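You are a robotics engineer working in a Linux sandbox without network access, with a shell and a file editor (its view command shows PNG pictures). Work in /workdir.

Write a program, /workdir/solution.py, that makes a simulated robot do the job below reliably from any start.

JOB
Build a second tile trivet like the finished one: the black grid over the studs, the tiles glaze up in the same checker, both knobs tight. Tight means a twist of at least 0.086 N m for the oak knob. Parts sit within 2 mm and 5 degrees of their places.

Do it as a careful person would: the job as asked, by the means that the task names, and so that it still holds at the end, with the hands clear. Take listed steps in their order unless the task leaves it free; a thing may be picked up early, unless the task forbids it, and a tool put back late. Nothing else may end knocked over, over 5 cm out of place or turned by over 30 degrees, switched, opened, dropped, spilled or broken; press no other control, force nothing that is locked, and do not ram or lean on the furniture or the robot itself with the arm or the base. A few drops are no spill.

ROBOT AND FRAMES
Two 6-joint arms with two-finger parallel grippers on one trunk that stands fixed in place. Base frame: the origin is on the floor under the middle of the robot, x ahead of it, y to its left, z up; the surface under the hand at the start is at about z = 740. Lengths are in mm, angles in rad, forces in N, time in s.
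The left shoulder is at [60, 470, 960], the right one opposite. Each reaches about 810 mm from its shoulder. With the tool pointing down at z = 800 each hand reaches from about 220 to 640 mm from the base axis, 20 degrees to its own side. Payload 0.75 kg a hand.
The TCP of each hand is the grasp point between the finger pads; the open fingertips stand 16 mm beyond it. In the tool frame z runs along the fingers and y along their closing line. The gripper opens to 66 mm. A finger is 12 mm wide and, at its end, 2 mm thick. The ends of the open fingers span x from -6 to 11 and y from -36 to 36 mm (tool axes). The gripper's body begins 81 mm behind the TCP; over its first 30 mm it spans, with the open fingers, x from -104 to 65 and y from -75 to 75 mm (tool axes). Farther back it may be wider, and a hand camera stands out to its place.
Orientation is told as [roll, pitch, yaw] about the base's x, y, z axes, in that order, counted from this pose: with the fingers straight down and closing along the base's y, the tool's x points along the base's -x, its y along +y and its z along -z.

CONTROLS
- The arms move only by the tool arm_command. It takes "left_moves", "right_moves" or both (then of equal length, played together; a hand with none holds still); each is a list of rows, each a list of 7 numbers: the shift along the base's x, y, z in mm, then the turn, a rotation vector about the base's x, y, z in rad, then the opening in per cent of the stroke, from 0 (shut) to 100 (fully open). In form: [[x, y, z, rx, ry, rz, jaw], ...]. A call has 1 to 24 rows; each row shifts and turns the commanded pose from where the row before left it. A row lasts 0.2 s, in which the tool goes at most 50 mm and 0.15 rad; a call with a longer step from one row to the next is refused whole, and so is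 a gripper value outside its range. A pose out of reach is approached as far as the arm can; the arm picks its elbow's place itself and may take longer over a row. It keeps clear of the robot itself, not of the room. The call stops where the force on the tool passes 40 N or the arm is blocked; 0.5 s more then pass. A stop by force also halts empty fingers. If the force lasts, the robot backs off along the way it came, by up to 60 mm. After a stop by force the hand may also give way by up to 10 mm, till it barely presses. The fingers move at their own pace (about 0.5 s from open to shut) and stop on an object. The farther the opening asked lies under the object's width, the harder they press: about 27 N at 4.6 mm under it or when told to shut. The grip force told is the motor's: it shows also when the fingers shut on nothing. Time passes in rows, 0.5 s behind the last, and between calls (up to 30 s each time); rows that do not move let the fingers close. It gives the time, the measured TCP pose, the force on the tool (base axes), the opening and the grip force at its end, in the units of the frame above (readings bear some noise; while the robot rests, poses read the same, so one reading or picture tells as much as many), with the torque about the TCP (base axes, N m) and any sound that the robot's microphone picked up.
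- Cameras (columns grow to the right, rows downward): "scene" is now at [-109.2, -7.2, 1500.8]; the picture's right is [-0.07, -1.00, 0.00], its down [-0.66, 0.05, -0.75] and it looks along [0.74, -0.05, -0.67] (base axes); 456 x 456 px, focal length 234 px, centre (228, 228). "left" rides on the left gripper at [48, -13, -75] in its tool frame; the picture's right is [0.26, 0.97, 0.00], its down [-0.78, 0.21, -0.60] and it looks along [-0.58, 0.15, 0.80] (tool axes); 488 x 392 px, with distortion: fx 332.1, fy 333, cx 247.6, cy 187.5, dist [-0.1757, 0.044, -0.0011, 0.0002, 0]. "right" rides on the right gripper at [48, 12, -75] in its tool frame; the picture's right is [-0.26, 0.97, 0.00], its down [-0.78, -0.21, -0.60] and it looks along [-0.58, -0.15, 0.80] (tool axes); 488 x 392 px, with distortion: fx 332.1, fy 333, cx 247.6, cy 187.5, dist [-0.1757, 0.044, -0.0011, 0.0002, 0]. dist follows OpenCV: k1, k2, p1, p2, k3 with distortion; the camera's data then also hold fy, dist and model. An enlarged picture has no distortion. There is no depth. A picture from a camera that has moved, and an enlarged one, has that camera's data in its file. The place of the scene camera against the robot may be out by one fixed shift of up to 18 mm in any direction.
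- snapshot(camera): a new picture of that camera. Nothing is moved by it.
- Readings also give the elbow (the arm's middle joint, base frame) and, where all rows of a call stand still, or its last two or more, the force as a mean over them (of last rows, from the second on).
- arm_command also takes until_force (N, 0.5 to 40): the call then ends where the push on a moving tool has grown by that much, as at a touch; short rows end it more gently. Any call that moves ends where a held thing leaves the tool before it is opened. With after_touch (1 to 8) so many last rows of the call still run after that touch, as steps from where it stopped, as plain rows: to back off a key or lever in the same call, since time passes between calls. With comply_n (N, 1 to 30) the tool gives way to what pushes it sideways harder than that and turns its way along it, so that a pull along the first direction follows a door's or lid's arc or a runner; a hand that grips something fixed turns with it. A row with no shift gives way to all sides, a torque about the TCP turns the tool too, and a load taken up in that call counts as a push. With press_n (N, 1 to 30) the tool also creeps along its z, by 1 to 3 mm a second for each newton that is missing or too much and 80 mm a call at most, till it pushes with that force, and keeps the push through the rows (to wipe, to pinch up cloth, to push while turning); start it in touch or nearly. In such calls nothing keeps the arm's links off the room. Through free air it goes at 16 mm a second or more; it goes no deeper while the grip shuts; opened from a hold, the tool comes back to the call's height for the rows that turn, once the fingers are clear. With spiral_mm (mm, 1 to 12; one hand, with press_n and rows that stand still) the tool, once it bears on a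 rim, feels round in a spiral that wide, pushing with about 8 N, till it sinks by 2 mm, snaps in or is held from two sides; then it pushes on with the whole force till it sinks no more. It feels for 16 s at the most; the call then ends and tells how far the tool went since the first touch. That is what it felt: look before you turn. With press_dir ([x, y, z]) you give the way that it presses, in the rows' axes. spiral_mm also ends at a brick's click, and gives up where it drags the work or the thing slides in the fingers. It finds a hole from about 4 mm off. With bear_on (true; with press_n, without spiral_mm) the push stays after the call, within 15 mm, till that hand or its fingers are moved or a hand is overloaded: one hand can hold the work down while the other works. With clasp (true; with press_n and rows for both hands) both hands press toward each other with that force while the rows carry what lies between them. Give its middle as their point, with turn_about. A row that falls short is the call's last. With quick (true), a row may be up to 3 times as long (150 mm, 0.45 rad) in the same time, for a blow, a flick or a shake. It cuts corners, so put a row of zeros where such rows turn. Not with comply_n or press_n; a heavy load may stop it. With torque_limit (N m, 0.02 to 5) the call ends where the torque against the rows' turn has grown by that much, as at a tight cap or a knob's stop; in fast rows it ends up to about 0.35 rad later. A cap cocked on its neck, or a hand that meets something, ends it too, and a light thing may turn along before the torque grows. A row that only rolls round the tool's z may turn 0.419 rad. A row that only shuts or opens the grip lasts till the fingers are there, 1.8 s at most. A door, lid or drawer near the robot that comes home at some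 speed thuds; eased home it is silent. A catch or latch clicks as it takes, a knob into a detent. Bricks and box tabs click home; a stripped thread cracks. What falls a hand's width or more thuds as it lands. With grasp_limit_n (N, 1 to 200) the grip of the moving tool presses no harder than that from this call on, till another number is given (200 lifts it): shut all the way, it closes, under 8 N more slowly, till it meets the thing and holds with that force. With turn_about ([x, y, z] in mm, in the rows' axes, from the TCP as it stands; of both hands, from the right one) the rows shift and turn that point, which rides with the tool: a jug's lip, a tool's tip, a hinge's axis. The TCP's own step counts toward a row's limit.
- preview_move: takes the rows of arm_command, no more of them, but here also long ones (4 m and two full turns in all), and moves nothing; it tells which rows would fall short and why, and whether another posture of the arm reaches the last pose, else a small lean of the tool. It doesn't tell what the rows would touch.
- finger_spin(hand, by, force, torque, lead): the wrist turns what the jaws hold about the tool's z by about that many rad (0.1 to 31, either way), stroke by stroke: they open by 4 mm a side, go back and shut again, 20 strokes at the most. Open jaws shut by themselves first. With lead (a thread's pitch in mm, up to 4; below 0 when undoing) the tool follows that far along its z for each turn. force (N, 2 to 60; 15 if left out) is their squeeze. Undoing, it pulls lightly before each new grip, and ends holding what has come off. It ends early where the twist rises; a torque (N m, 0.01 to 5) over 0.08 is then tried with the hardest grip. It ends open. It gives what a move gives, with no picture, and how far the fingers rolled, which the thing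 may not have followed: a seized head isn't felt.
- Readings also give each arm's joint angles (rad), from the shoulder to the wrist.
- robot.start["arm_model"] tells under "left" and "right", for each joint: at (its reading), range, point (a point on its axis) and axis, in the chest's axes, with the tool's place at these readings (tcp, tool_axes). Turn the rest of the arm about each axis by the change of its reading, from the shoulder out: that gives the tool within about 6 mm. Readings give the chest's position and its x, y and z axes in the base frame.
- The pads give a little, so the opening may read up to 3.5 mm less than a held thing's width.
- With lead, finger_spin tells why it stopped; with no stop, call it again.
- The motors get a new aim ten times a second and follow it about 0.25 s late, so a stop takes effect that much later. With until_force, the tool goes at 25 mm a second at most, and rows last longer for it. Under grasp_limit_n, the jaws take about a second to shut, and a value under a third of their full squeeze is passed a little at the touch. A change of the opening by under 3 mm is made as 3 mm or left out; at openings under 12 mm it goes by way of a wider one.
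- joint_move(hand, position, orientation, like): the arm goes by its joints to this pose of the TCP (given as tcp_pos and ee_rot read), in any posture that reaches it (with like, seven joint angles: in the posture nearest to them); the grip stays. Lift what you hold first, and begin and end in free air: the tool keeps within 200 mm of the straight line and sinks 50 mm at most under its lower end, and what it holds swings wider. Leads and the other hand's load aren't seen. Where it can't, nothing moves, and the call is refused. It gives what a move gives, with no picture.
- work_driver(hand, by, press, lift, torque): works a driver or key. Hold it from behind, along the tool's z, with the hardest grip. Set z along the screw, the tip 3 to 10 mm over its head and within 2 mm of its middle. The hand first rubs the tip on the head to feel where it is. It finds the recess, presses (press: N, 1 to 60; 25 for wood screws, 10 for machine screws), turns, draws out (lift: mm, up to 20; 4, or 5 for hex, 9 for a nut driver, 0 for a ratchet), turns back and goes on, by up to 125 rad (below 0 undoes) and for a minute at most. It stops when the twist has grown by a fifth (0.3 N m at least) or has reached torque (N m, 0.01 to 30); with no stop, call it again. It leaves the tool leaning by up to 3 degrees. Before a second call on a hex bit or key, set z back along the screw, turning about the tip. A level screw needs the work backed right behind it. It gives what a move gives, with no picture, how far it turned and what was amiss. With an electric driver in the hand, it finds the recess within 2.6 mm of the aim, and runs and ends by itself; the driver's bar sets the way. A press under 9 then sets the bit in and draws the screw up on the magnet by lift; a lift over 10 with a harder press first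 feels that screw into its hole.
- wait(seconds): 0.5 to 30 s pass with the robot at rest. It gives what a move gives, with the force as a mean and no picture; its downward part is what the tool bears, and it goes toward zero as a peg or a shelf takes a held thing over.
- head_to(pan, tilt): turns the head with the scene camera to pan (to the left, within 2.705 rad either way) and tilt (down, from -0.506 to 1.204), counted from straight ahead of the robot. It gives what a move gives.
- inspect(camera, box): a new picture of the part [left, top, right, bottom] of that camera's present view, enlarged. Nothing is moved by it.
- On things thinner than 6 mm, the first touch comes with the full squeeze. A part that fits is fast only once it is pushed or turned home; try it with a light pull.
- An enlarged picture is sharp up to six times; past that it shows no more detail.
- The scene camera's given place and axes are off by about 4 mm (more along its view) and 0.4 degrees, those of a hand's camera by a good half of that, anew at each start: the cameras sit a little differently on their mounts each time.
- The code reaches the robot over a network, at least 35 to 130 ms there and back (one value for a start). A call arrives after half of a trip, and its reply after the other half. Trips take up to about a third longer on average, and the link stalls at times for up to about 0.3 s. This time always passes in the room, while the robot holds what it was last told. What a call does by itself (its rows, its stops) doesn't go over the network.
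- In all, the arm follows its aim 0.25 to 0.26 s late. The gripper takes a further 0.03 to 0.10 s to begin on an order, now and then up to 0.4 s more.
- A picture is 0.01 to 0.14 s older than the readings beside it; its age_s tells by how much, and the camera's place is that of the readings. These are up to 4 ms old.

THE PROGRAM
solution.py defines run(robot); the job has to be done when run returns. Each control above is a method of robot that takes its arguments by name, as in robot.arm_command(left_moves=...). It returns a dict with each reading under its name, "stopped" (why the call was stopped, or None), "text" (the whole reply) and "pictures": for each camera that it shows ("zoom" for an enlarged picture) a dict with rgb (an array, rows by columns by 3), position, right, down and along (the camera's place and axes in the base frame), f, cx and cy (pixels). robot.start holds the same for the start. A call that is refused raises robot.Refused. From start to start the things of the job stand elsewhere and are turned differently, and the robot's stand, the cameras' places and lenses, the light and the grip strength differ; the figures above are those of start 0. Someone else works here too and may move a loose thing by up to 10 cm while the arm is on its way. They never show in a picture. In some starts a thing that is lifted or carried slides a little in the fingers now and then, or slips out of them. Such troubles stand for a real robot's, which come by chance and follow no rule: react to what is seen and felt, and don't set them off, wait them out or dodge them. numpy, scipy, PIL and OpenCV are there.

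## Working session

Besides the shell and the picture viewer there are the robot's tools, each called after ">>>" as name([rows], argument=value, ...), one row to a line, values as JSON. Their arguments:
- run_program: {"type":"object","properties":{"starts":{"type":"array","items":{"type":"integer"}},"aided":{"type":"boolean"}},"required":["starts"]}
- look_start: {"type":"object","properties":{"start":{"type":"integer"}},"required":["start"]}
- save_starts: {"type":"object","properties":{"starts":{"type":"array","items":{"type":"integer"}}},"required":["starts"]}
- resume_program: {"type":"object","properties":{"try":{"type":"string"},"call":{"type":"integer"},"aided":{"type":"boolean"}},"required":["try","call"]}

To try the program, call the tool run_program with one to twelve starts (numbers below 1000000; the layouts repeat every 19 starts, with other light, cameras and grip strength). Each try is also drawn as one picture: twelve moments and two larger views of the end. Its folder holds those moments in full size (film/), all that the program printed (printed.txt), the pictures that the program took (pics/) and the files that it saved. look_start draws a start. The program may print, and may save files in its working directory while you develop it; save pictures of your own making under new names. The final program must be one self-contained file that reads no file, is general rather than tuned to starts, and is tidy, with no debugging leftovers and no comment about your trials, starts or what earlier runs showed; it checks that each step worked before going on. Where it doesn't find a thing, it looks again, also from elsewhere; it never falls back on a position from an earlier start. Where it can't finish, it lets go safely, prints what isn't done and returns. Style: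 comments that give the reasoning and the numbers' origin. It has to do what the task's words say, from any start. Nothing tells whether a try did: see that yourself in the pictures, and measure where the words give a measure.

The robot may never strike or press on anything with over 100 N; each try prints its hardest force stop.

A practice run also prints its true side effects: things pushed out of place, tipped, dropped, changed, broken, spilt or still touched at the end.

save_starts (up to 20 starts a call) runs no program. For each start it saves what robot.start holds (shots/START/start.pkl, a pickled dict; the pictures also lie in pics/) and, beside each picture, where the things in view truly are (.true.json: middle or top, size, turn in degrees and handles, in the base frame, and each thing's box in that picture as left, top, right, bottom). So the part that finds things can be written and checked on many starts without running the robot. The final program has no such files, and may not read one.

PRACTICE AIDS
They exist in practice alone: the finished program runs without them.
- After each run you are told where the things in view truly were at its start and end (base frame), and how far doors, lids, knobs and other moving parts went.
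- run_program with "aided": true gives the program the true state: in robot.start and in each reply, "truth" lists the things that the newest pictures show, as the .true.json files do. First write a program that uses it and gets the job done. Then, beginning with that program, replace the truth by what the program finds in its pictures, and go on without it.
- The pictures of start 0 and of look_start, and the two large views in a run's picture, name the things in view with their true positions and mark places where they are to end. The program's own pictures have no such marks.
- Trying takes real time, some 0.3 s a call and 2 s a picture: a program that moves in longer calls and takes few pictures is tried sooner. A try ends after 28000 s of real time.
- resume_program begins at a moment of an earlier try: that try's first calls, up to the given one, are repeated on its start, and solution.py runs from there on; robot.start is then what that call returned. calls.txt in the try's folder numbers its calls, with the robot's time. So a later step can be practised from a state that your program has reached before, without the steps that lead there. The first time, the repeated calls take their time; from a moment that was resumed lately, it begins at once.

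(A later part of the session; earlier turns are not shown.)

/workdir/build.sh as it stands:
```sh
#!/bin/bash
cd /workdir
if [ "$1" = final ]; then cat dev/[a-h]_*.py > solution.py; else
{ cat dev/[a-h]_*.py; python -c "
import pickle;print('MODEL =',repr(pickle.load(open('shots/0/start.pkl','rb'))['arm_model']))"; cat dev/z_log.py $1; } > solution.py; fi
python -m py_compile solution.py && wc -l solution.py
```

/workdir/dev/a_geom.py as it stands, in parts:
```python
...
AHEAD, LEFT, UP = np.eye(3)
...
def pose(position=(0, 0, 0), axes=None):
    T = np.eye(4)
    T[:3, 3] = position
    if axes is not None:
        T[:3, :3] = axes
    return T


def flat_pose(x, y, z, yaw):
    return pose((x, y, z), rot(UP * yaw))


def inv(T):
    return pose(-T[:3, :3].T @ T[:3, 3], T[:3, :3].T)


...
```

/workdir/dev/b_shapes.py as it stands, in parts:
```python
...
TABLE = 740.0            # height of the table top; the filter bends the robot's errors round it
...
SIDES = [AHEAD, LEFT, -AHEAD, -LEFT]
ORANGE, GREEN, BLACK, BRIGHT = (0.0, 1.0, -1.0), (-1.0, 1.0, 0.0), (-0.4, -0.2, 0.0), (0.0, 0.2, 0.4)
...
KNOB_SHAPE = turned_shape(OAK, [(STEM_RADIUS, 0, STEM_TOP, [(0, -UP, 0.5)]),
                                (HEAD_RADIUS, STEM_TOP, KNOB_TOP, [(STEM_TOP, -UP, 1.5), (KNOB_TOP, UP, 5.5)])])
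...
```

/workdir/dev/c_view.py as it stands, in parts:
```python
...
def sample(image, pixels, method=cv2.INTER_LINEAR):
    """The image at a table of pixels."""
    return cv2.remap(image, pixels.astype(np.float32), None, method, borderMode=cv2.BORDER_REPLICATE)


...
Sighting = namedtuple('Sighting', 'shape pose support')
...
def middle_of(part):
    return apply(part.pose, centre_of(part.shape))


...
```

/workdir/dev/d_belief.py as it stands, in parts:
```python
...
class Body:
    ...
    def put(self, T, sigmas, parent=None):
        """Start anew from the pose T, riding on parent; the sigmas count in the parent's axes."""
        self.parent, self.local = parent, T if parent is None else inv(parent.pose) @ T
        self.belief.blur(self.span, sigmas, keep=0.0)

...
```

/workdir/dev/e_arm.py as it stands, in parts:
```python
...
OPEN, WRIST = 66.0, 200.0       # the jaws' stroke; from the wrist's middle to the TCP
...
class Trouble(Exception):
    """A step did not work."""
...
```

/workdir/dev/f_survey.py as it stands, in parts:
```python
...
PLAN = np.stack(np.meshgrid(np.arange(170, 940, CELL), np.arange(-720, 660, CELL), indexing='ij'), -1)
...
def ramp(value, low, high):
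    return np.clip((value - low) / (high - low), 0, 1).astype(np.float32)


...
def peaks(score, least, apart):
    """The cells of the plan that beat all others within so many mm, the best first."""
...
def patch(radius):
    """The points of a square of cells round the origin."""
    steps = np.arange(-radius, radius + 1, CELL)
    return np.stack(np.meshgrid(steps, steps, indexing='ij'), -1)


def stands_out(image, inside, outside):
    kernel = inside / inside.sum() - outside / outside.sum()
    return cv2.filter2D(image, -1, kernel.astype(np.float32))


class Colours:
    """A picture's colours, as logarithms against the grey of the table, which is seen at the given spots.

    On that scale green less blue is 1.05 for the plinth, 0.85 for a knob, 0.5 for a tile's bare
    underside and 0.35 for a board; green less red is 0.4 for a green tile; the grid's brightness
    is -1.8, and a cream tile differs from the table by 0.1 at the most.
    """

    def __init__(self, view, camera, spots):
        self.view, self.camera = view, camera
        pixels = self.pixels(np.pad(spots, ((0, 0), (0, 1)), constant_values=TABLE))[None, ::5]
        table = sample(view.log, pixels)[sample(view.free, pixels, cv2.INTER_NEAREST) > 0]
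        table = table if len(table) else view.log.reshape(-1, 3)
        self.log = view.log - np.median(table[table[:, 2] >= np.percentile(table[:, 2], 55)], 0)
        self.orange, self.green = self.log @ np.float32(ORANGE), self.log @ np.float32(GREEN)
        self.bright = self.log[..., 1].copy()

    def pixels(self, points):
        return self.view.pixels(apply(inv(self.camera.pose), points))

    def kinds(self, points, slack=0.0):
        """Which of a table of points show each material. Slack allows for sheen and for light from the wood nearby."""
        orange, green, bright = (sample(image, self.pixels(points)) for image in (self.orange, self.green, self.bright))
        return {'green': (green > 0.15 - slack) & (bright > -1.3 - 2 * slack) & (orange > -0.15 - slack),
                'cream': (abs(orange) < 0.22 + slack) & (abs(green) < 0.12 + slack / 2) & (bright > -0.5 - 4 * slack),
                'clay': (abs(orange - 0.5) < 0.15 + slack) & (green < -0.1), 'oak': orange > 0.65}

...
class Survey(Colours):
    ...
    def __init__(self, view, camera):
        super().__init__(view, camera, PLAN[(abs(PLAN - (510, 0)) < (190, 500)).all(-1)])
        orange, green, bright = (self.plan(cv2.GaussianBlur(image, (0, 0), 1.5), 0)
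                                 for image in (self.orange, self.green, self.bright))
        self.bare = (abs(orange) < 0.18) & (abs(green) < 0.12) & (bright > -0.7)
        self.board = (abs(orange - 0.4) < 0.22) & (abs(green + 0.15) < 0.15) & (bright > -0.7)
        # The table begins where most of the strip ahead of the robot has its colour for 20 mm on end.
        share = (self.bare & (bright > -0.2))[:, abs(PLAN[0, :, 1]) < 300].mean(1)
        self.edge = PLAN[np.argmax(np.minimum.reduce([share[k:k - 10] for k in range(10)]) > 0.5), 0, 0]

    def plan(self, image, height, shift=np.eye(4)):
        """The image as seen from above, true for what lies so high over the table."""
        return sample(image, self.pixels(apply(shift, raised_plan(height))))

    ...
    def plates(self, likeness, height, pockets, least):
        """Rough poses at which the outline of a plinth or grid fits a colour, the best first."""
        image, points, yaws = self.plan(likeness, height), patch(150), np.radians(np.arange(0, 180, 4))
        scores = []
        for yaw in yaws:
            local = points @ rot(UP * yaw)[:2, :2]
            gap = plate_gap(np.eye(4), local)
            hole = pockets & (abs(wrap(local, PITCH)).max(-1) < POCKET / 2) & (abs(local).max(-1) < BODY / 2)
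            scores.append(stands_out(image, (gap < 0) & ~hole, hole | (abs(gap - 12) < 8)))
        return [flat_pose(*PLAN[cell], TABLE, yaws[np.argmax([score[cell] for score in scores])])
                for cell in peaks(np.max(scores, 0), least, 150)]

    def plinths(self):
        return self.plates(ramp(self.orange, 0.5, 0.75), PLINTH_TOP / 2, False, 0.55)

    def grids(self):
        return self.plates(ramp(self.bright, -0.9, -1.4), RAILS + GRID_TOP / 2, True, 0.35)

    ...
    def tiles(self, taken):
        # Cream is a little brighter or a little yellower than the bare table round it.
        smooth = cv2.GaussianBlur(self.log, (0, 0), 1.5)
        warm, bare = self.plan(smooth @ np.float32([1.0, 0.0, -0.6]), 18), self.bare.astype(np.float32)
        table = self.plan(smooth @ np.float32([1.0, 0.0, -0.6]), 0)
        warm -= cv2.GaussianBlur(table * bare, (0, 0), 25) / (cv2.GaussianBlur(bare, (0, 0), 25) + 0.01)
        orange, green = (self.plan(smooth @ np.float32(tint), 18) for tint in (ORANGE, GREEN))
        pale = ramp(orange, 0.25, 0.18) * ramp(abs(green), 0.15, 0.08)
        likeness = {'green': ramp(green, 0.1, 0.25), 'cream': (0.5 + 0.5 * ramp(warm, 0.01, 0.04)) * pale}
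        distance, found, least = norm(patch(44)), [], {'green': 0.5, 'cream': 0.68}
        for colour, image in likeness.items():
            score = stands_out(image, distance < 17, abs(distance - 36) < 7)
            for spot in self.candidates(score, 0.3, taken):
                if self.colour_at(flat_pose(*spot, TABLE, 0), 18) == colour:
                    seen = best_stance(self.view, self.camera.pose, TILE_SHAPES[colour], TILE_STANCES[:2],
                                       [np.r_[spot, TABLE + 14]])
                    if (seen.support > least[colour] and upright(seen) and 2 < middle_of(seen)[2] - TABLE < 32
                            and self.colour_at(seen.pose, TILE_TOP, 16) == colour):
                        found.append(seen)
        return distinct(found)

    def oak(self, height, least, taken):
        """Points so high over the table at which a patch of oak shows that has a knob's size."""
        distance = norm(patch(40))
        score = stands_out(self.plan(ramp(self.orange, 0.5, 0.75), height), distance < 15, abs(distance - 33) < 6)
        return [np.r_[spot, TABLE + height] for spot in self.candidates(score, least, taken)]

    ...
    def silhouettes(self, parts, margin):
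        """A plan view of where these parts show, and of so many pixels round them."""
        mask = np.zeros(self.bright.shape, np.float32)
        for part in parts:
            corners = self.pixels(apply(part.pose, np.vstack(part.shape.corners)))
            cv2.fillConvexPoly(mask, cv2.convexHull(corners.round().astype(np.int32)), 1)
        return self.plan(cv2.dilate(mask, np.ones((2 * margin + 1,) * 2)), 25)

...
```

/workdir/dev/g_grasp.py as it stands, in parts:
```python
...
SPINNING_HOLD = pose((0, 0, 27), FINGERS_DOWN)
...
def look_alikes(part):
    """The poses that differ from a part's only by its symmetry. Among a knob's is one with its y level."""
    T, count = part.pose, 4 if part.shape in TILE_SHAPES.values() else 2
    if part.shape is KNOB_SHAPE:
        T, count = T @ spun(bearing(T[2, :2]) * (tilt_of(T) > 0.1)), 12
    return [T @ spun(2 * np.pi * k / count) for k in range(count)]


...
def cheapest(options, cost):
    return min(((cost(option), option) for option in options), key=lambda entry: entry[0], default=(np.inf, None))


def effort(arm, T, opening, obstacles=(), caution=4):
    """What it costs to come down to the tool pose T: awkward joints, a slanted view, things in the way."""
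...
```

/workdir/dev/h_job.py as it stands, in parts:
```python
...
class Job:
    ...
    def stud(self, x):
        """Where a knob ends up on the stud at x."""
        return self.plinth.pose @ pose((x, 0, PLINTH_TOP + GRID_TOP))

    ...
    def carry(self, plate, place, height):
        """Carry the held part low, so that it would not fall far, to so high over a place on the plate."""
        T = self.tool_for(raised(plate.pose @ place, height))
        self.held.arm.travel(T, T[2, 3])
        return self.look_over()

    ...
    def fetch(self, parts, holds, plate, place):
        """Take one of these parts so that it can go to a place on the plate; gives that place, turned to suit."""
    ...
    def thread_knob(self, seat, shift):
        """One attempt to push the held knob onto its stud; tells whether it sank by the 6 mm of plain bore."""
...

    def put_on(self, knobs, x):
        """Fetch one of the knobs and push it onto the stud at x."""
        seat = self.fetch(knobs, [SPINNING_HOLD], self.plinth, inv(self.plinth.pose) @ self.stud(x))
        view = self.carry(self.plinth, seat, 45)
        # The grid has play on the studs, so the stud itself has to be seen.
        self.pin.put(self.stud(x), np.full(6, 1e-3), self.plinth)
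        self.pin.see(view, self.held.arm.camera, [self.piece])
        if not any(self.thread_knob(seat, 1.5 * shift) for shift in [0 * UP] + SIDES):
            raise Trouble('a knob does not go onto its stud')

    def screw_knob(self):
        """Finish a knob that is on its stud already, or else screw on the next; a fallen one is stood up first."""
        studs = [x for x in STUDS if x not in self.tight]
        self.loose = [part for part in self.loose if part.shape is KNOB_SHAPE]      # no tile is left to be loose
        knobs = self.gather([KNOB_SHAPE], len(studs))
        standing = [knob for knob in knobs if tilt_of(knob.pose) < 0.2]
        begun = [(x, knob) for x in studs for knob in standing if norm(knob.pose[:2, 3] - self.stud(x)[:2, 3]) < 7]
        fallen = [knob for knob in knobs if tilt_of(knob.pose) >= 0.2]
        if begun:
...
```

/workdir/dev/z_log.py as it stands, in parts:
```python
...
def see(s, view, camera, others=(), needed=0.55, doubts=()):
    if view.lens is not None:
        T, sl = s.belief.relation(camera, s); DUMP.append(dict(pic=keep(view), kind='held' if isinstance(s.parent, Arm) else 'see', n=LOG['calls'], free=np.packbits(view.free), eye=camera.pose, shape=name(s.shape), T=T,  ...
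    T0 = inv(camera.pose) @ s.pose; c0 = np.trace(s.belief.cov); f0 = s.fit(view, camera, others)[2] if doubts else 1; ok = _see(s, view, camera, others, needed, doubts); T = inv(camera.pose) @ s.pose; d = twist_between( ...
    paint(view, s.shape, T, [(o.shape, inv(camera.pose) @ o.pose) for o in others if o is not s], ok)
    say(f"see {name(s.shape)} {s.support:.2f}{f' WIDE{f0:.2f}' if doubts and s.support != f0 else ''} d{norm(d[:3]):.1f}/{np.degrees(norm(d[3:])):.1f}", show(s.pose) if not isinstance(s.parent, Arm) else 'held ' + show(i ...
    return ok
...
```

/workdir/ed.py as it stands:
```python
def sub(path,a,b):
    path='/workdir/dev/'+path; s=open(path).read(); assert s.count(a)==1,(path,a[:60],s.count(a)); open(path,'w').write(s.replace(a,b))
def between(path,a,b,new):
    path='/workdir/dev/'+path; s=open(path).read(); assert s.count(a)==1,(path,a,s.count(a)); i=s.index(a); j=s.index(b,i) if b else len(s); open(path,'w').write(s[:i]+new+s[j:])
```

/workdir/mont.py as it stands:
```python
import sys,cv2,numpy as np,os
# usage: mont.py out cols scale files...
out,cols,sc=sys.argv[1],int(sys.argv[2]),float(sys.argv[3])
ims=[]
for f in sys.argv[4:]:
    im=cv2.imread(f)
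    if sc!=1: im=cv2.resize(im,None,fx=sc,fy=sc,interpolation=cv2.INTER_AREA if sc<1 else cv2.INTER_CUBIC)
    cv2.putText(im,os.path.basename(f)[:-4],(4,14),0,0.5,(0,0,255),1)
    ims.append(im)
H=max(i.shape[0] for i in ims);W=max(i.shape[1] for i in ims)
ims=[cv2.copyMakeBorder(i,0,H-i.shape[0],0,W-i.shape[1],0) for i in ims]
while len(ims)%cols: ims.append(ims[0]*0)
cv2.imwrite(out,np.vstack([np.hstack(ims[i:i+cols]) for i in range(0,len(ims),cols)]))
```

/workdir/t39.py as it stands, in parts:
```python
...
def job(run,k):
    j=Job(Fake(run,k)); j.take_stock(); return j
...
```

```bash
cd /workdir; free -m; ls runs/047_start109 | grep -v "^d0"; tail -5 runs/047_start109/calls.txt; cat runs/047_start109/printed.txt | tail; ls -la --time-style=full-iso runs/047_start109/d0*.jpg | tail -3; ls -la --time-style=full-iso runs/047_start10[0-8]/log.txt; dmesg 2>/dev/null | tail -5; cat /sys/fs/cgroup/memory.max /sys/fs/cgroup/memory.events /sys/fs/cgroup/memory.peak 2>/dev/null; df -h /workdir | tail -1; ls -d runs/*_start32; grep -n "TROUBLE a knob has come" -B32 -A6 runs/047_start103/log.txt | cut -c1-170
```

```text
               total        used        free      shared  buff/cache   available
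Mem:            3984         411        3223          13         611        3573
Swap:              0           0           0
calls.txt
film
film.png
pics
printed.txt
solution.py
396 728.4 s arm_command
397 729.4 s wait
398 730.6 s wait
399 731.9 s wait
400 732.8 s arm_command
Starting over from a new look: a part is not where it was
Starting over from a new look: a tile does not lie flat in its pocket
-rw-r--r-- 1 agent agent  19997 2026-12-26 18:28:45.544559430 +0000 runs/047_start109/d0368.jpg
-rw-r--r-- 1 agent agent  20849 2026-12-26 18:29:01.092560174 +0000 runs/047_start109/d0374.jpg
-rw-r--r-- 1 agent agent  19840 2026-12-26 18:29:49.964562510 +0000 runs/047_start109/d0376.jpg
-rw-r--r-- 1 agent agent 36191 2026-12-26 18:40:59.181103161 +0000 runs/047_start100/log.txt
-rw-r--r-- 1 agent agent 35047 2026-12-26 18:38:47.520854072 +0000 runs/047_start101/log.txt
-rw-r--r-- 1 agent agent 33907 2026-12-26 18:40:42.493538854 +0000 runs/047_start102/log.txt
-rw-r--r-- 1 agent agent 78037 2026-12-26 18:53:44.200336396 +0000 runs/047_start103/log.txt
-rw-r--r-- 1 agent agent 37073 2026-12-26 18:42:01.752866620 +0000 runs/047_start104/log.txt
-rw-r--r-- 1 agent agent 34508 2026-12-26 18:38:34.245484130 +0000 runs/047_start105/log.txt
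-rw-r--r-- 1 agent agent 33421 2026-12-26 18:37:47.966365749 +0000 runs/047_start106/log.txt
-rw-r--r-- 1 agent agent 37538 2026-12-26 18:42:43.964000959 +0000 runs/047_start107/log.txt
-rw-r--r-- 1 agent agent 39282 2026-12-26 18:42:46.485151526 +0000 runs/047_start108/log.txt
/dev/vda        252G   12G   70G  14% /
runs/036_start32
402- 448   810   check head (1, 0) True 1.00 xy0.1 z0.2 t0.2 y-0.4 
403- 448   810   check head (1, 1) True 0.95 xy0.4 z0.5 t0.1 y-0.2 
404- 448   810 take_stock: edge 252.0 on True filled 9 loose k[ 293 -421  737]0.95
405- 448   810 screw_knob 
406- 448   810   gather 1
407- 448   810   gather: k[ 293 -421  753]t0
408- 448   810   put_on [Sighting(sh
409- 449   820     travel: right miss[-0.5 -1.6  1.3] [-0.  -0.4 -0.2] F[ 2. -0.  4.]
410- 450   820     stance knob 0.95 off[ 4. -5. -9.] [ 293.2 -422.5  734.2] yaw-0.0 tilt0.0 
411- 452   822     see knob 0.90 d1.4/0.5 [ 292.5 -422.3  735.1] yaw0.5 tilt0.0
412- 452   822     grab right knob tilt-0 q[0.21 0.11 2.5  0.04 0.52 0.18]
413- 453   824       settle: True miss[-0.1 -0.8  0.6] [-0.2  0.1 -0.2] F[2. 0. 4.]
414- 454   824       grip: 0 -> 28.1
415- 457   836     travel: right miss[-6.2 -1.  -5.7] [-0.6  0.8  0.7] F[ -8. -12.   0.]
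416- 458   836     see knob 0.94 d1.1/0.3 held [ 0.1 -0.  26.6] yaw180.0 tilt179.7
417- 458   836     see grid -1.00 d0.0/0.0 [346.4  38.7 760.4] yaw-88.6 tilt0.0
418- 458   836     see stud -1.00 d0.0/0.0 [348.5 -67.5 766. ] yaw-88.5 tilt0.0
419- 458   836     thread_knob [[  0.5   -0
420- 460   837       see knob 0.90 d0.1/0.1 held [ 0.1 -0.  26.6] yaw180.0 tilt179.6
421- 460   837       see grid -1.00 d0.0/0.0 [346.4  38.7 760.4] yaw-88.6 tilt0.0
422- 466   843       settle: False miss[0.  0.6 2.1] [-0.  -0.1 -0.1] F[ -6. -11.   0.]
423- 467   846       push: miss[0.5 0.1 3. ] [-0.1  0.1  0.2] F[-1. -1.  6.]
424- 468   846       see knob 0.79 d0.0/0.1 held [ 0.1 -0.  26.6] yaw180.0 tilt179.6
425- 468   846       see grid -1.00 d0.0/0.0 [346.4  38.7 760.4] yaw-88.6 tilt0.0
426- 468   846     thread_knob: True [ 0.62 -0.17  2.7 ]
427- 468   846   tighten 107.0
428- 470   850     roll: 1.38 False lag 0.000 M-0.02 w28.1 at[350.2 -66.6 798.7]
429- 473   853     twist: 0.045 last 0.038 tilt 0.2
430- 474   854     grip: 41 -> 40.9
431- 475   860     >> arm_command heard: thud
432- 476   862     roll: -4.39 False lag 0.002 M0.02 w40.9 at[348.  -67.4 796. ]
433- 477   862     grip: 0 -> 0.0
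434: 477   862     TROUBLE a knob has come off its stud
435- 478   864 release at [347.2 -66.5 770.3] yaw145.1 tilt0.5
436- 479   864   grip: 38 -> 38.0
437- 480   866 take_stock 
438- 488   869   see grid 1.00 d0.0/0.0 [346.4  38.7 760.4] yaw-88.6 tilt0.0
439- 490   869   see grid 1.00 d0.1/0.0 [346.4  38.7 760.4] yaw-88.6 tilt0.0
440- 490   869   check head (-1, -1) True 0.95 xy0.1 z0.2 t0.7 y0.3 
```

```bash
cd /workdir; ls runs/047_start103/d04[4-9]*.jpg; python mont.py v/b.png 3 1.2 runs/047_start103/d0450.jpg runs/047_start103/d0452.jpg runs/047_start103/d0458.jpg runs/047_start103/d0460.jpg runs/047_start103/d0468.jpg; grep -c "see \(grid\|stud\|plinth\) -1" runs/04[1-7]_*/log.txt runs/03[5-9]*/log.txt | grep -v ":0"; grep -n "see stud" runs/047_start10*/log.txt | cut -c1-120
```

```text
runs/047_start103/d0446.jpg
runs/047_start103/d0448.jpg
runs/047_start103/d0450.jpg
runs/047_start103/d0452.jpg
runs/047_start103/d0458.jpg
runs/047_start103/d0460.jpg
runs/047_start103/d0468.jpg
runs/047_start103/d0488.jpg
runs/047_start103/d0490.jpg
runs/047_start103/d0493.jpg
runs/047_start103/d0495.jpg
runs/047_start103/d0497.jpg
runs/041_start41/log.txt:1
runs/041_start47/log.txt:1
runs/041_start50/log.txt:1
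runs/041_start54/log.txt:1
runs/042_start66/log.txt:1
runs/043_start55/log.txt:2
runs/043_start58/log.txt:2
runs/043_start66/log.txt:2
runs/043_start68/log.txt:1
runs/044_start25/log.txt:1
runs/044_start57/log.txt:1
runs/044_start66/log.txt:1
runs/044_start72/log.txt:1
runs/045_start58/log.txt:1
runs/046_start72/log.txt:3
runs/047_start100/log.txt:1
runs/047_start101/log.txt:1
runs/047_start103/log.txt:4
runs/047_start104/log.txt:2
runs/047_start105/log.txt:1
runs/047_start106/log.txt:1
runs/047_start107/log.txt:2
runs/035_start0/log.txt:1
runs/035_start1/log.txt:1
runs/035_start10/log.txt:1
runs/036_start31/log.txt:2
runs/036_start34/log.txt:1
runs/036_start35/log.txt:1
runs/036_start36/log.txt:2
runs/037_start27/log.txt:4
runs/037_start28/log.txt:2
runs/037_start38/log.txt:1
runs/037_start48/log.txt:1
runs/037_start51/log.txt:1
runs/038_start40/log.txt:1
runs/038_start43/log.txt:3
runs/038_start44/log.txt:5
runs/038_start45/log.txt:1
runs/038_start46/log.txt:11
runs/047_start100/log.txt:353: 373   685     see stud 1.00 d0.9/0.1 [362.6 107.8 765.8] yaw-88.3 tilt0.3
runs/047_start100/log.txt:464: 512   954     see stud -1.00 d0.0/0.0 [ 368.5 -106.   766.2] yaw-88.1 tilt0.3
runs/047_start101/log.txt:347: 364   635     see stud 1.00 d1.2/0.1 [363.1 123.5 765.4] yaw-87.3 tilt0.2
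runs/047_start101/log.txt:455: 497   894     see stud -1.00 d0.0/0.0 [372.  -89.5 766. ] yaw-87.3 tilt0.2
runs/047_start102/log.txt:314: 342   622     see stud 1.00 d1.7/0.3 [367.6 163.6 765.6] yaw-88.6 tilt0.3
runs/047_start102/log.txt:422: 474   909     see stud 0.76 d1.1/0.1 [372.1 -49.5 765.6] yaw-88.5 tilt0.3
runs/047_start103/log.txt:315: 332   583     see stud 1.00 d1.2/0.2 [344.3 145.6 766.1] yaw-88.7 tilt0.0
runs/047_start103/log.txt:418: 458   836     see stud -1.00 d0.0/0.0 [348.5 -67.5 766. ] yaw-88.5 tilt0.0
runs/047_start104/log.txt:367: 359   678     see stud 1.00 d2.1/0.3 [371.1 169.6 765.3] yaw-89.3 tilt0.4
runs/047_start104/log.txt:475: 489   946     see stud -1.00 d0.0/0.0 [373.6 -43.1 765.9] yaw-89.3 tilt0.4
runs/047_start105/log.txt:335: 355   624     see stud 1.00 d1.1/0.1 [345.9 201.2 765.6] yaw-87.8 tilt0.1
runs/047_start105/log.txt:442: 483   894     see stud 1.00 d0.6/0.1 [353.9 -13.7 765.8] yaw-87.6 tilt0.1
runs/047_start106/log.txt:315: 322   529     see stud 1.00 d0.3/0.0 [359.9 -24.7 765.6] yaw90.9 tilt0.2
runs/047_start106/log.txt:435: 466   825     see stud 1.00 d0.8/0.2 [356.2 189.3 765.9] yaw91.1 tilt0.2
runs/047_start107/log.txt:382: 407   740     see stud 1.00 d1.1/0.2 [402.  177.4 766.4] yaw-88.3 tilt0.3
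runs/047_start107/log.txt:486: 534  1014     see stud 1.00 d0.9/0.1 [408.1 -36.3 765.8] yaw-87.3 tilt0.3
runs/047_start108/log.txt:406: 451   776     see stud 1.00 d0.8/0.1 [346.6 153.8 766.2] yaw-87.2 tilt0.2
runs/047_start108/log.txt:509: 578  1024     see stud 0.84 d0.7/0.1 [356.7 -59.4 765.9] yaw-86.8 tilt0.2
```

View /workdir/v/b.png

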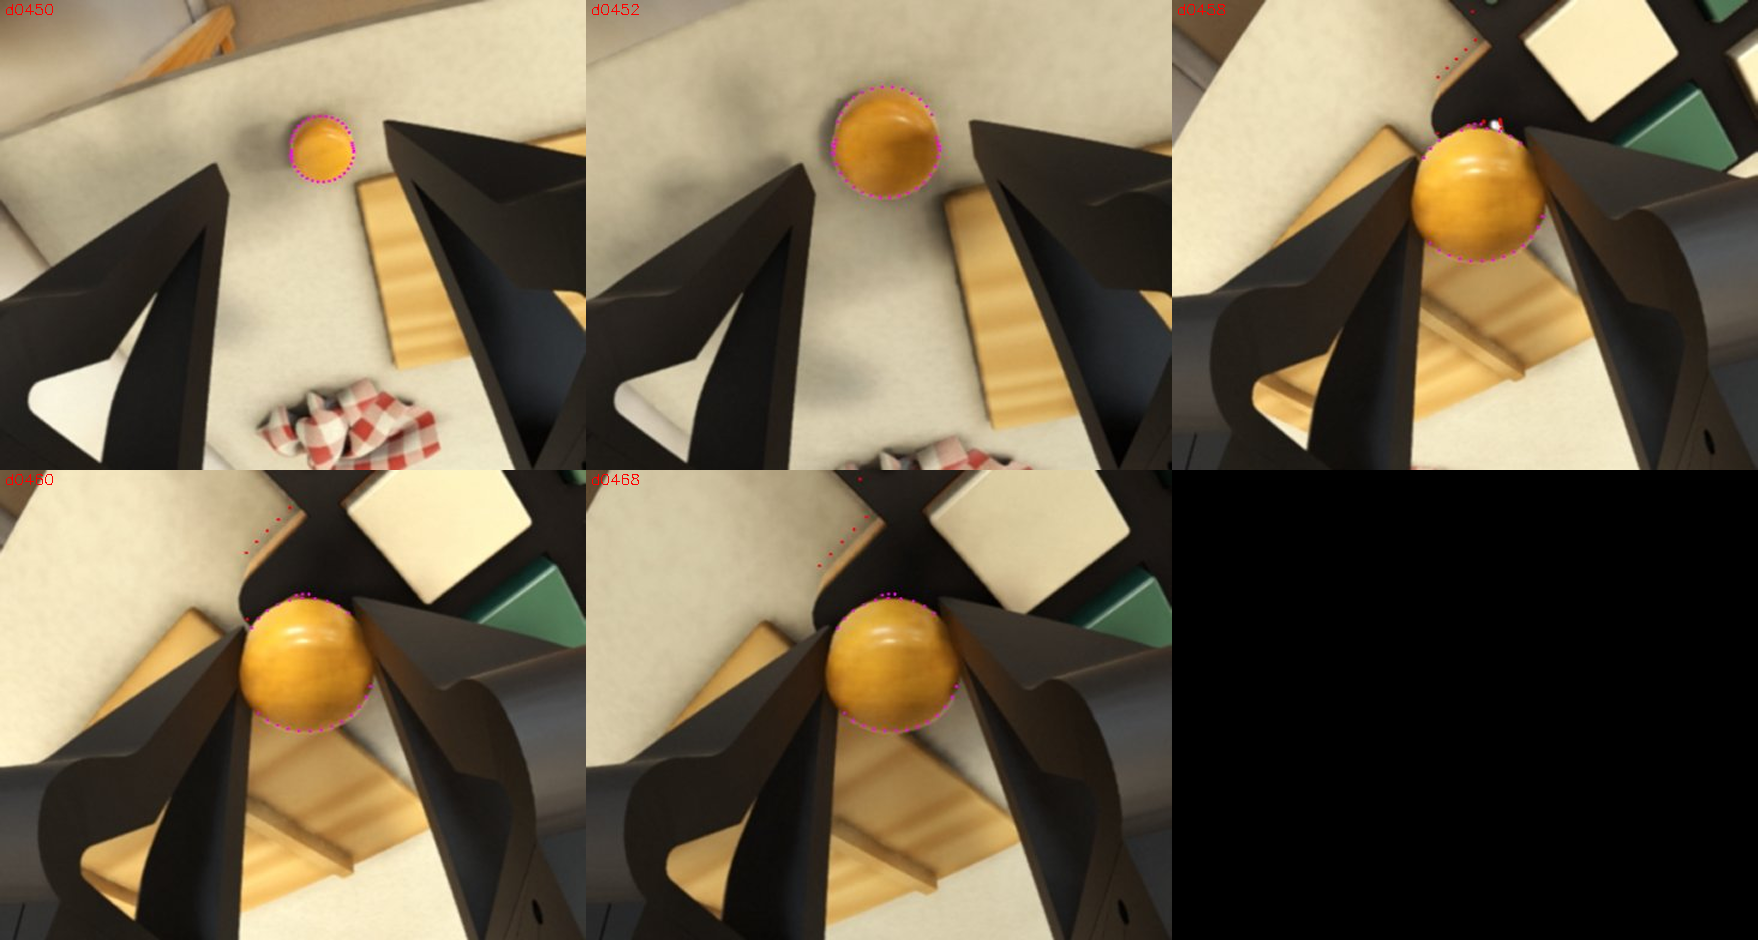

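```bash
cd /workdir; cp -r dev dev_bak_1900; cat > t43.py <<'EOF'
from t39 import *
import resource
j=job('runs/047_start103',4); s=j.survey
print(j.plinth.position,j.grid.position,s.edge,s.bare.sum(),s.board.sum(),len(j.filled),sorted(j.bare)[:3]); print([(*middle_of(p).round(1).tolist(),round(float(p.support),2)) for p in j.loose])
EOF
sed -i "s/'runs\/047_start103',4/'runs\/047_start103',1/" t43.py; python t43.py > /tmp/old.txt; cat > /tmp/e.py <<'EOF'
import sys; sys.path.insert(0,'/workdir')
from ed import *
sub('f_survey.py','''class Colours:
''','''def tones(log):
    """How orange, how green and how bright colours are."""
    return log @ np.float32(ORANGE), log @ np.float32(GREEN), log[..., 1]


class Colours:
''')
sub('f_survey.py','''        self.log = view.log - np.median(table[table[:, 2] >= np.percentile(table[:, 2], 55)], 0)
        self.orange, self.green = self.log @ np.float32(ORANGE), self.log @ np.float32(GREEN)
        self.bright = self.log[..., 1].copy()
''','''        self.log = view.log      # shared, since the pictures are large; the fits use only its differences
        self.log -= np.median(table[table[:, 2] >= np.percentile(table[:, 2], 55)], 0)
''')
sub('f_survey.py','''(sample(image, self.pixels(points)) for image in (self.orange, self.green, self.bright))''','''tones(sample(self.log, self.pixels(points)))''')
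sub('f_survey.py','''(self.plan(cv2.GaussianBlur(image, (0, 0), 1.5), 0)
                                 for image in (self.orange, self.green, self.bright))''','''tones(self.plan(cv2.GaussianBlur(self.log, (0, 0), 1.5), 0))''')
sub('f_survey.py','''        image, points, yaws = self.plan(likeness, height), patch(150), np.radians(np.arange(0, 180, 4))
        scores = []
        for yaw in yaws:''','''        image, points = self.plan(likeness, height), patch(150)
        best, yaws = np.zeros_like(image), np.zeros(image.shape)
        for yaw in np.radians(np.arange(0, 180, 4)):''')
sub('f_survey.py','''            scores.append(stands_out(image, (gap < 0) & ~hole, hole | (abs(gap - 12) < 8)))
        return [flat_pose(*PLAN[cell], TABLE, yaws[np.argmax([score[cell] for score in scores])])
                for cell in peaks(np.max(scores, 0), least, 150)]
''','''            score = stands_out(image, (gap < 0) & ~hole, hole | (abs(gap - 12) < 8))
            best, yaws = np.maximum(best, score), np.where(score > best, yaw, yaws)
        return [flat_pose(*PLAN[cell], TABLE, yaws[cell]) for cell in peaks(best, least, 150)]

    def oaken(self):
        return ramp(self.log @ np.float32(ORANGE), 0.5, 0.75)
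''')
sub('f_survey.py','self.plates(ramp(self.orange, 0.5, 0.75), ','self.plates(self.oaken(), ')
sub('f_survey.py','ramp(self.bright, -0.9, -1.4)','ramp(self.log[..., 1], -0.9, -1.4)')
sub('f_survey.py','self.plan(ramp(self.orange, 0.5, 0.75), height)','self.plan(self.oaken(), height)')
sub('f_survey.py','''orange, green = (self.plan(smooth @ np.float32(tint), 18) for tint in (ORANGE, GREEN))''','''orange, green, _ = tones(self.plan(smooth, 18))''')
sub('f_survey.py','np.zeros(self.bright.shape, np.float32)','np.zeros(self.log.shape[:2], np.float32)')
between('h_job.py','    def put_on(self, knobs, x):','    def screw_knob(self):','''    def sight_stud(self, x):
        """Carry the held knob over the stud at x and see the stud itself, since the grid has play on it.

        Gives the knob's seat in the plinth's frame, turned so that the camera looks along the trivet and
        if it can toward its middle: across it, too little of the grid's outline shows.
        """
        arm, outward = self.held.arm, np.sign(x) * self.plinth.pose[:3, 0]

        def blindness(seat):
            T = seat @ SPINNING_HOLD
            return effort(arm, T, OPEN) + 2 * (T[:3, 1] @ outward) ** 2 - 0.5 * T[:3, 0] @ outward

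        seat = inv(self.plinth.pose) @ cheapest(look_alikes(Sighting(KNOB_SHAPE, self.stud(x), 1)), blindness)[1]
        self.pin.put(self.stud(x), np.full(6, 1e-3), self.plinth)
        # From 55 mm up and 10 mm past it, the stud shows mid-way between the knob and the picture's rim.
        for height, past in ((55, 10), (45, 12), (70, 5)):
            view = self.carry(self.plinth, seat @ pose(AHEAD * past), height)
            if self.pin.see(view, arm.camera, [self.piece]):
                return seat
        raise Trouble('a stud is not to be seen')

    def put_on(self, knobs, x):
        """Fetch one of the knobs and push it onto the stud at x."""
        self.fetch(knobs, [SPINNING_HOLD], self.plinth, inv(self.plinth.pose) @ self.stud(x))
        seat = self.sight_stud(x)
        if not any(self.thread_knob(seat, 1.5 * shift) for shift in [0 * UP] + SIDES):
            raise Trouble('a knob does not go onto its stud')

''')
EOF
cat ed.py; python /tmp/e.py; grep -n "\.orange\|\.bright\|\.green\b" dev/[a-h]_*.py dev/z_log.py; sed -n '/def sight_stud/,/def screw_knob/p' dev/h_job.py | tail -14; python t43.py > /tmp/new.txt; diff /tmp/old.txt /tmp/new.txt && echo same; python t42.py | tail -4; grep -h "see stud" runs/0[34]*/log.txt | awk '{print $5}' | sort -n | uniq -c | tr '\n' ' '; for f in runs/04[1-7]_*/log.txt runs/03[5-9]*/log.txt; do awk '/slide_in|thread_knob|put_on|release|gather|take_stock|set_tile/{s=$3} /see (grid|plinth) -1/{print s}' $f; done | sort | uniq -c
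```

```text
def sub(path,a,b):
    path='/workdir/dev/'+path; s=open(path).read(); assert s.count(a)==1,(path,a[:60],s.count(a)); open(path,'w').write(s.replace(a,b))
def between(path,a,b,new):
    path='/workdir/dev/'+path; s=open(path).read(); assert s.count(a)==1,(path,a,s.count(a)); i=s.index(a); j=s.index(b,i) if b else len(s); open(path,'w').write(s[:i]+new+s[j:])
        for height, past in ((55, 10), (45, 12), (70, 5)):
            view = self.carry(self.plinth, seat @ pose(AHEAD * past), height)
            if self.pin.see(view, arm.camera, [self.piece]):
                return seat
        raise Trouble('a stud is not to be seen')

    def put_on(self, knobs, x):
        """Fetch one of the knobs and push it onto the stud at x."""
        self.fetch(knobs, [SPINNING_HOLD], self.plinth, inv(self.plinth.pose) @ self.stud(x))
        seat = self.sight_stud(x)
        if not any(self.thread_knob(seat, 1.5 * shift) for shift in [0 * UP] + SIDES):
            raise Trouble('a knob does not go onto its stud')

    def screw_knob(self):
same
plates before 40 after 40 peak 66 (214, 228)
plates before 40 after 40 peak 66 (214, 228)
tiles before 35 after 35 peak 82 (214, 228)
knobs before 35 after 35 peak 66 (214, 228)
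      9 -1.00       1 0.44       1 0.60       1 0.62       2 0.64       2 0.67       3 0.75       1 0.76       1 0.79       1 0.80       2 0.83       3 0.84       3 0.88       5 0.92       5 0.96      64 1.00       4 gather
     16 put_on
     14 set_tile
     11 take_stock:
     17 thread_knob
```

```bash
cd /workdir; for f in runs/04[1-7]_*/log.txt runs/03[5-9]*/log.txt; do awk -v f=${f:5:12} '/slide_in|thread_knob|put_on|release|gather|take_stock|set_tile|drag|lay_grid|grab|thread_grid/{s=$3} {if(w){print f,w,"| next:",$3,$4,$5; w=""}} /see (grid|plinth) -1/{if(s!="thread_knob")w=$1" "s" "$4" prev: "p} {p=$3" "$4}' $f; done | cut -c1-110 | head -50
```

```text
041_start41/ 548 grab grid prev: see green | next: set_down [[ -1.
041_start47/ 53 thread_grid plinth prev: see grid | next: settle: False miss[-1.3
041_start50/ 594 grab grid prev: see knob | next: set_down [[ -1.
041_start54/ 587 grab grid prev: see knob | next: set_down [[ -0.88
042_start66/ 58 thread_grid plinth prev: see grid | next: settle: False miss[-0.8
043_start55/ 221 grab grid prev: see green | next: set_down [[ 0.05
043_start55/ 291 grab grid prev: see cream | next: set_down [[ 0.06
043_start58/ 653 grab grid prev: see green | next: set_down [[ -1.
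043_start58/ 1067 grab grid prev: see knob | next: set_down [[ -0.86
043_start66/ 72 thread_grid plinth prev: see grid | next: settle: True miss[
043_start66/ 620 grab grid prev: see knob | next: set_down [[ -1.
043_start68/ 55 thread_grid plinth prev: see grid | next: settle: True miss[
044_start57/ 444 grab grid prev: see green | next: set_down [[ -1.
044_start66/ 57 thread_grid plinth prev: see grid | next: settle: True miss[
044_start72/ 424 grab grid prev: see green | next: set_down [[ -1.
045_start58/ 111 grab grid prev: see green | next: set_down [[ -1.
046_start72/ 113 grab grid prev: see knob | next: see stud 0.92
047_start103 458 grab grid prev: see knob | next: see stud -1.00
047_start104 340 grab grid prev: see knob | next: set_down [[ -1.
047_start105 56 thread_grid plinth prev: see grid | next: settle: False miss[-0.3
047_start106 59 thread_grid plinth prev: see grid | next: settle: False miss[-1.
047_start107 57 thread_grid plinth prev: see grid | next: settle: False miss[-0.1
047_start107 389 grab grid prev: see knob | next: set_down [[ -1.
035_start0/l 507 grab grid prev: see green | next: set_down [[ -1.
035_start1/l 501 grab grid prev: see green | next: set_down [[ -1.
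035_start10/ 58 thread_grid plinth prev: see grid | next: settle: False miss[0.1
036_start31/ 55 thread_grid plinth prev: see grid | next: settle: True miss[0.7
036_start31/ 563 grab grid prev: see knob | next: set_down [[ -1.
036_start34/ 378 grab grid prev: see green | next: set_down [[ -1.
036_start35/ 713 grab grid prev: see knob | next: set_down [[ -0.87
036_start36/ 246 grab grid prev: see cream | next: set_down [[ 0.04
036_start36/ 339 grab grid prev: see green | next: set_down [[ -1.
037_start27/ 317 grab grid prev: see knob | next: set_down [[ 0.52
037_start27/ 477 grab grid prev: see knob | next: see stud 1.00
037_start28/ 356 grab grid prev: see knob | next: set_down [[ -1.
037_start38/ 284 grab grid prev: see green | next: set_down [[ -1.
037_start48/ 56 thread_grid plinth prev: see grid | next: settle: False miss[-0.3
037_start51/ 398 grab grid prev: see knob | next: set_down [[ -1.
038_start40/ 496 grab grid prev: see green | next: set_down [[ -1.
038_start43/ 575 gather grid prev: travel: right | next: stance knob 0.93
038_start43/ 610 gather grid prev: travel: right | next: stance knob 0.82
038_start43/ 612 gather grid prev: travel: right | next: stance knob 0.83
038_start44/ 676 gather grid prev: travel: left | next: stance knob 0.92
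038_start44/ 949 grab grid prev: see knob | next: see stud -1.00
038_start46/ 701 grab grid prev: see knob | next: see stud -1.00
```

```bash
cd /workdir && ./build.sh final && python -c "import solution; print('ok')" && awk 'length>120' solution.py | wc -l && wc -l solution.py && ls && git status 2>/dev/null | head -3
```

```text
2257 solution.py
ok
0
2257 solution.py
__pycache__
build.sh
ck.py
dev
dev_bak_0430
dev_bak_1310
dev_bak_1430
dev_bak_1600
dev_bak_1705
dev_bak_1900
dump.py
ed.py
fn.sh
grips.py
knobviews.pkl
lib.py
lowest.py
m1.py
m10.py
m11.py
m2.py
m3.py
m4.py
m5.py
m6.py
m7.py
m8.py
m9.py
mont.py
mosaics.pkl
pics
reach.py
rp.py
runs
shots
sl.py
sm.py
solution.py
start0
sv.py
t1.py
t10.py
t11.py
t12.py
t13.py
t2.py
t20.py
t21.py
t22.py
t23.py
t24.py
t25.py
t26.py
t27.py
t3.py
t30.py
t31.py
t32.py
t33.py
t33.txt
t34.py
t35.py
t36.py
t37.py
t38.py
t39.py
t4.py
t40.py
t41.py
t42.py
t43.py
t5.py
t6.py
t7.py
t8.py
t9.py
tools_list.py
v
x1.py
x2.py
x3.py
x4.py
x5.py
xs.py
```

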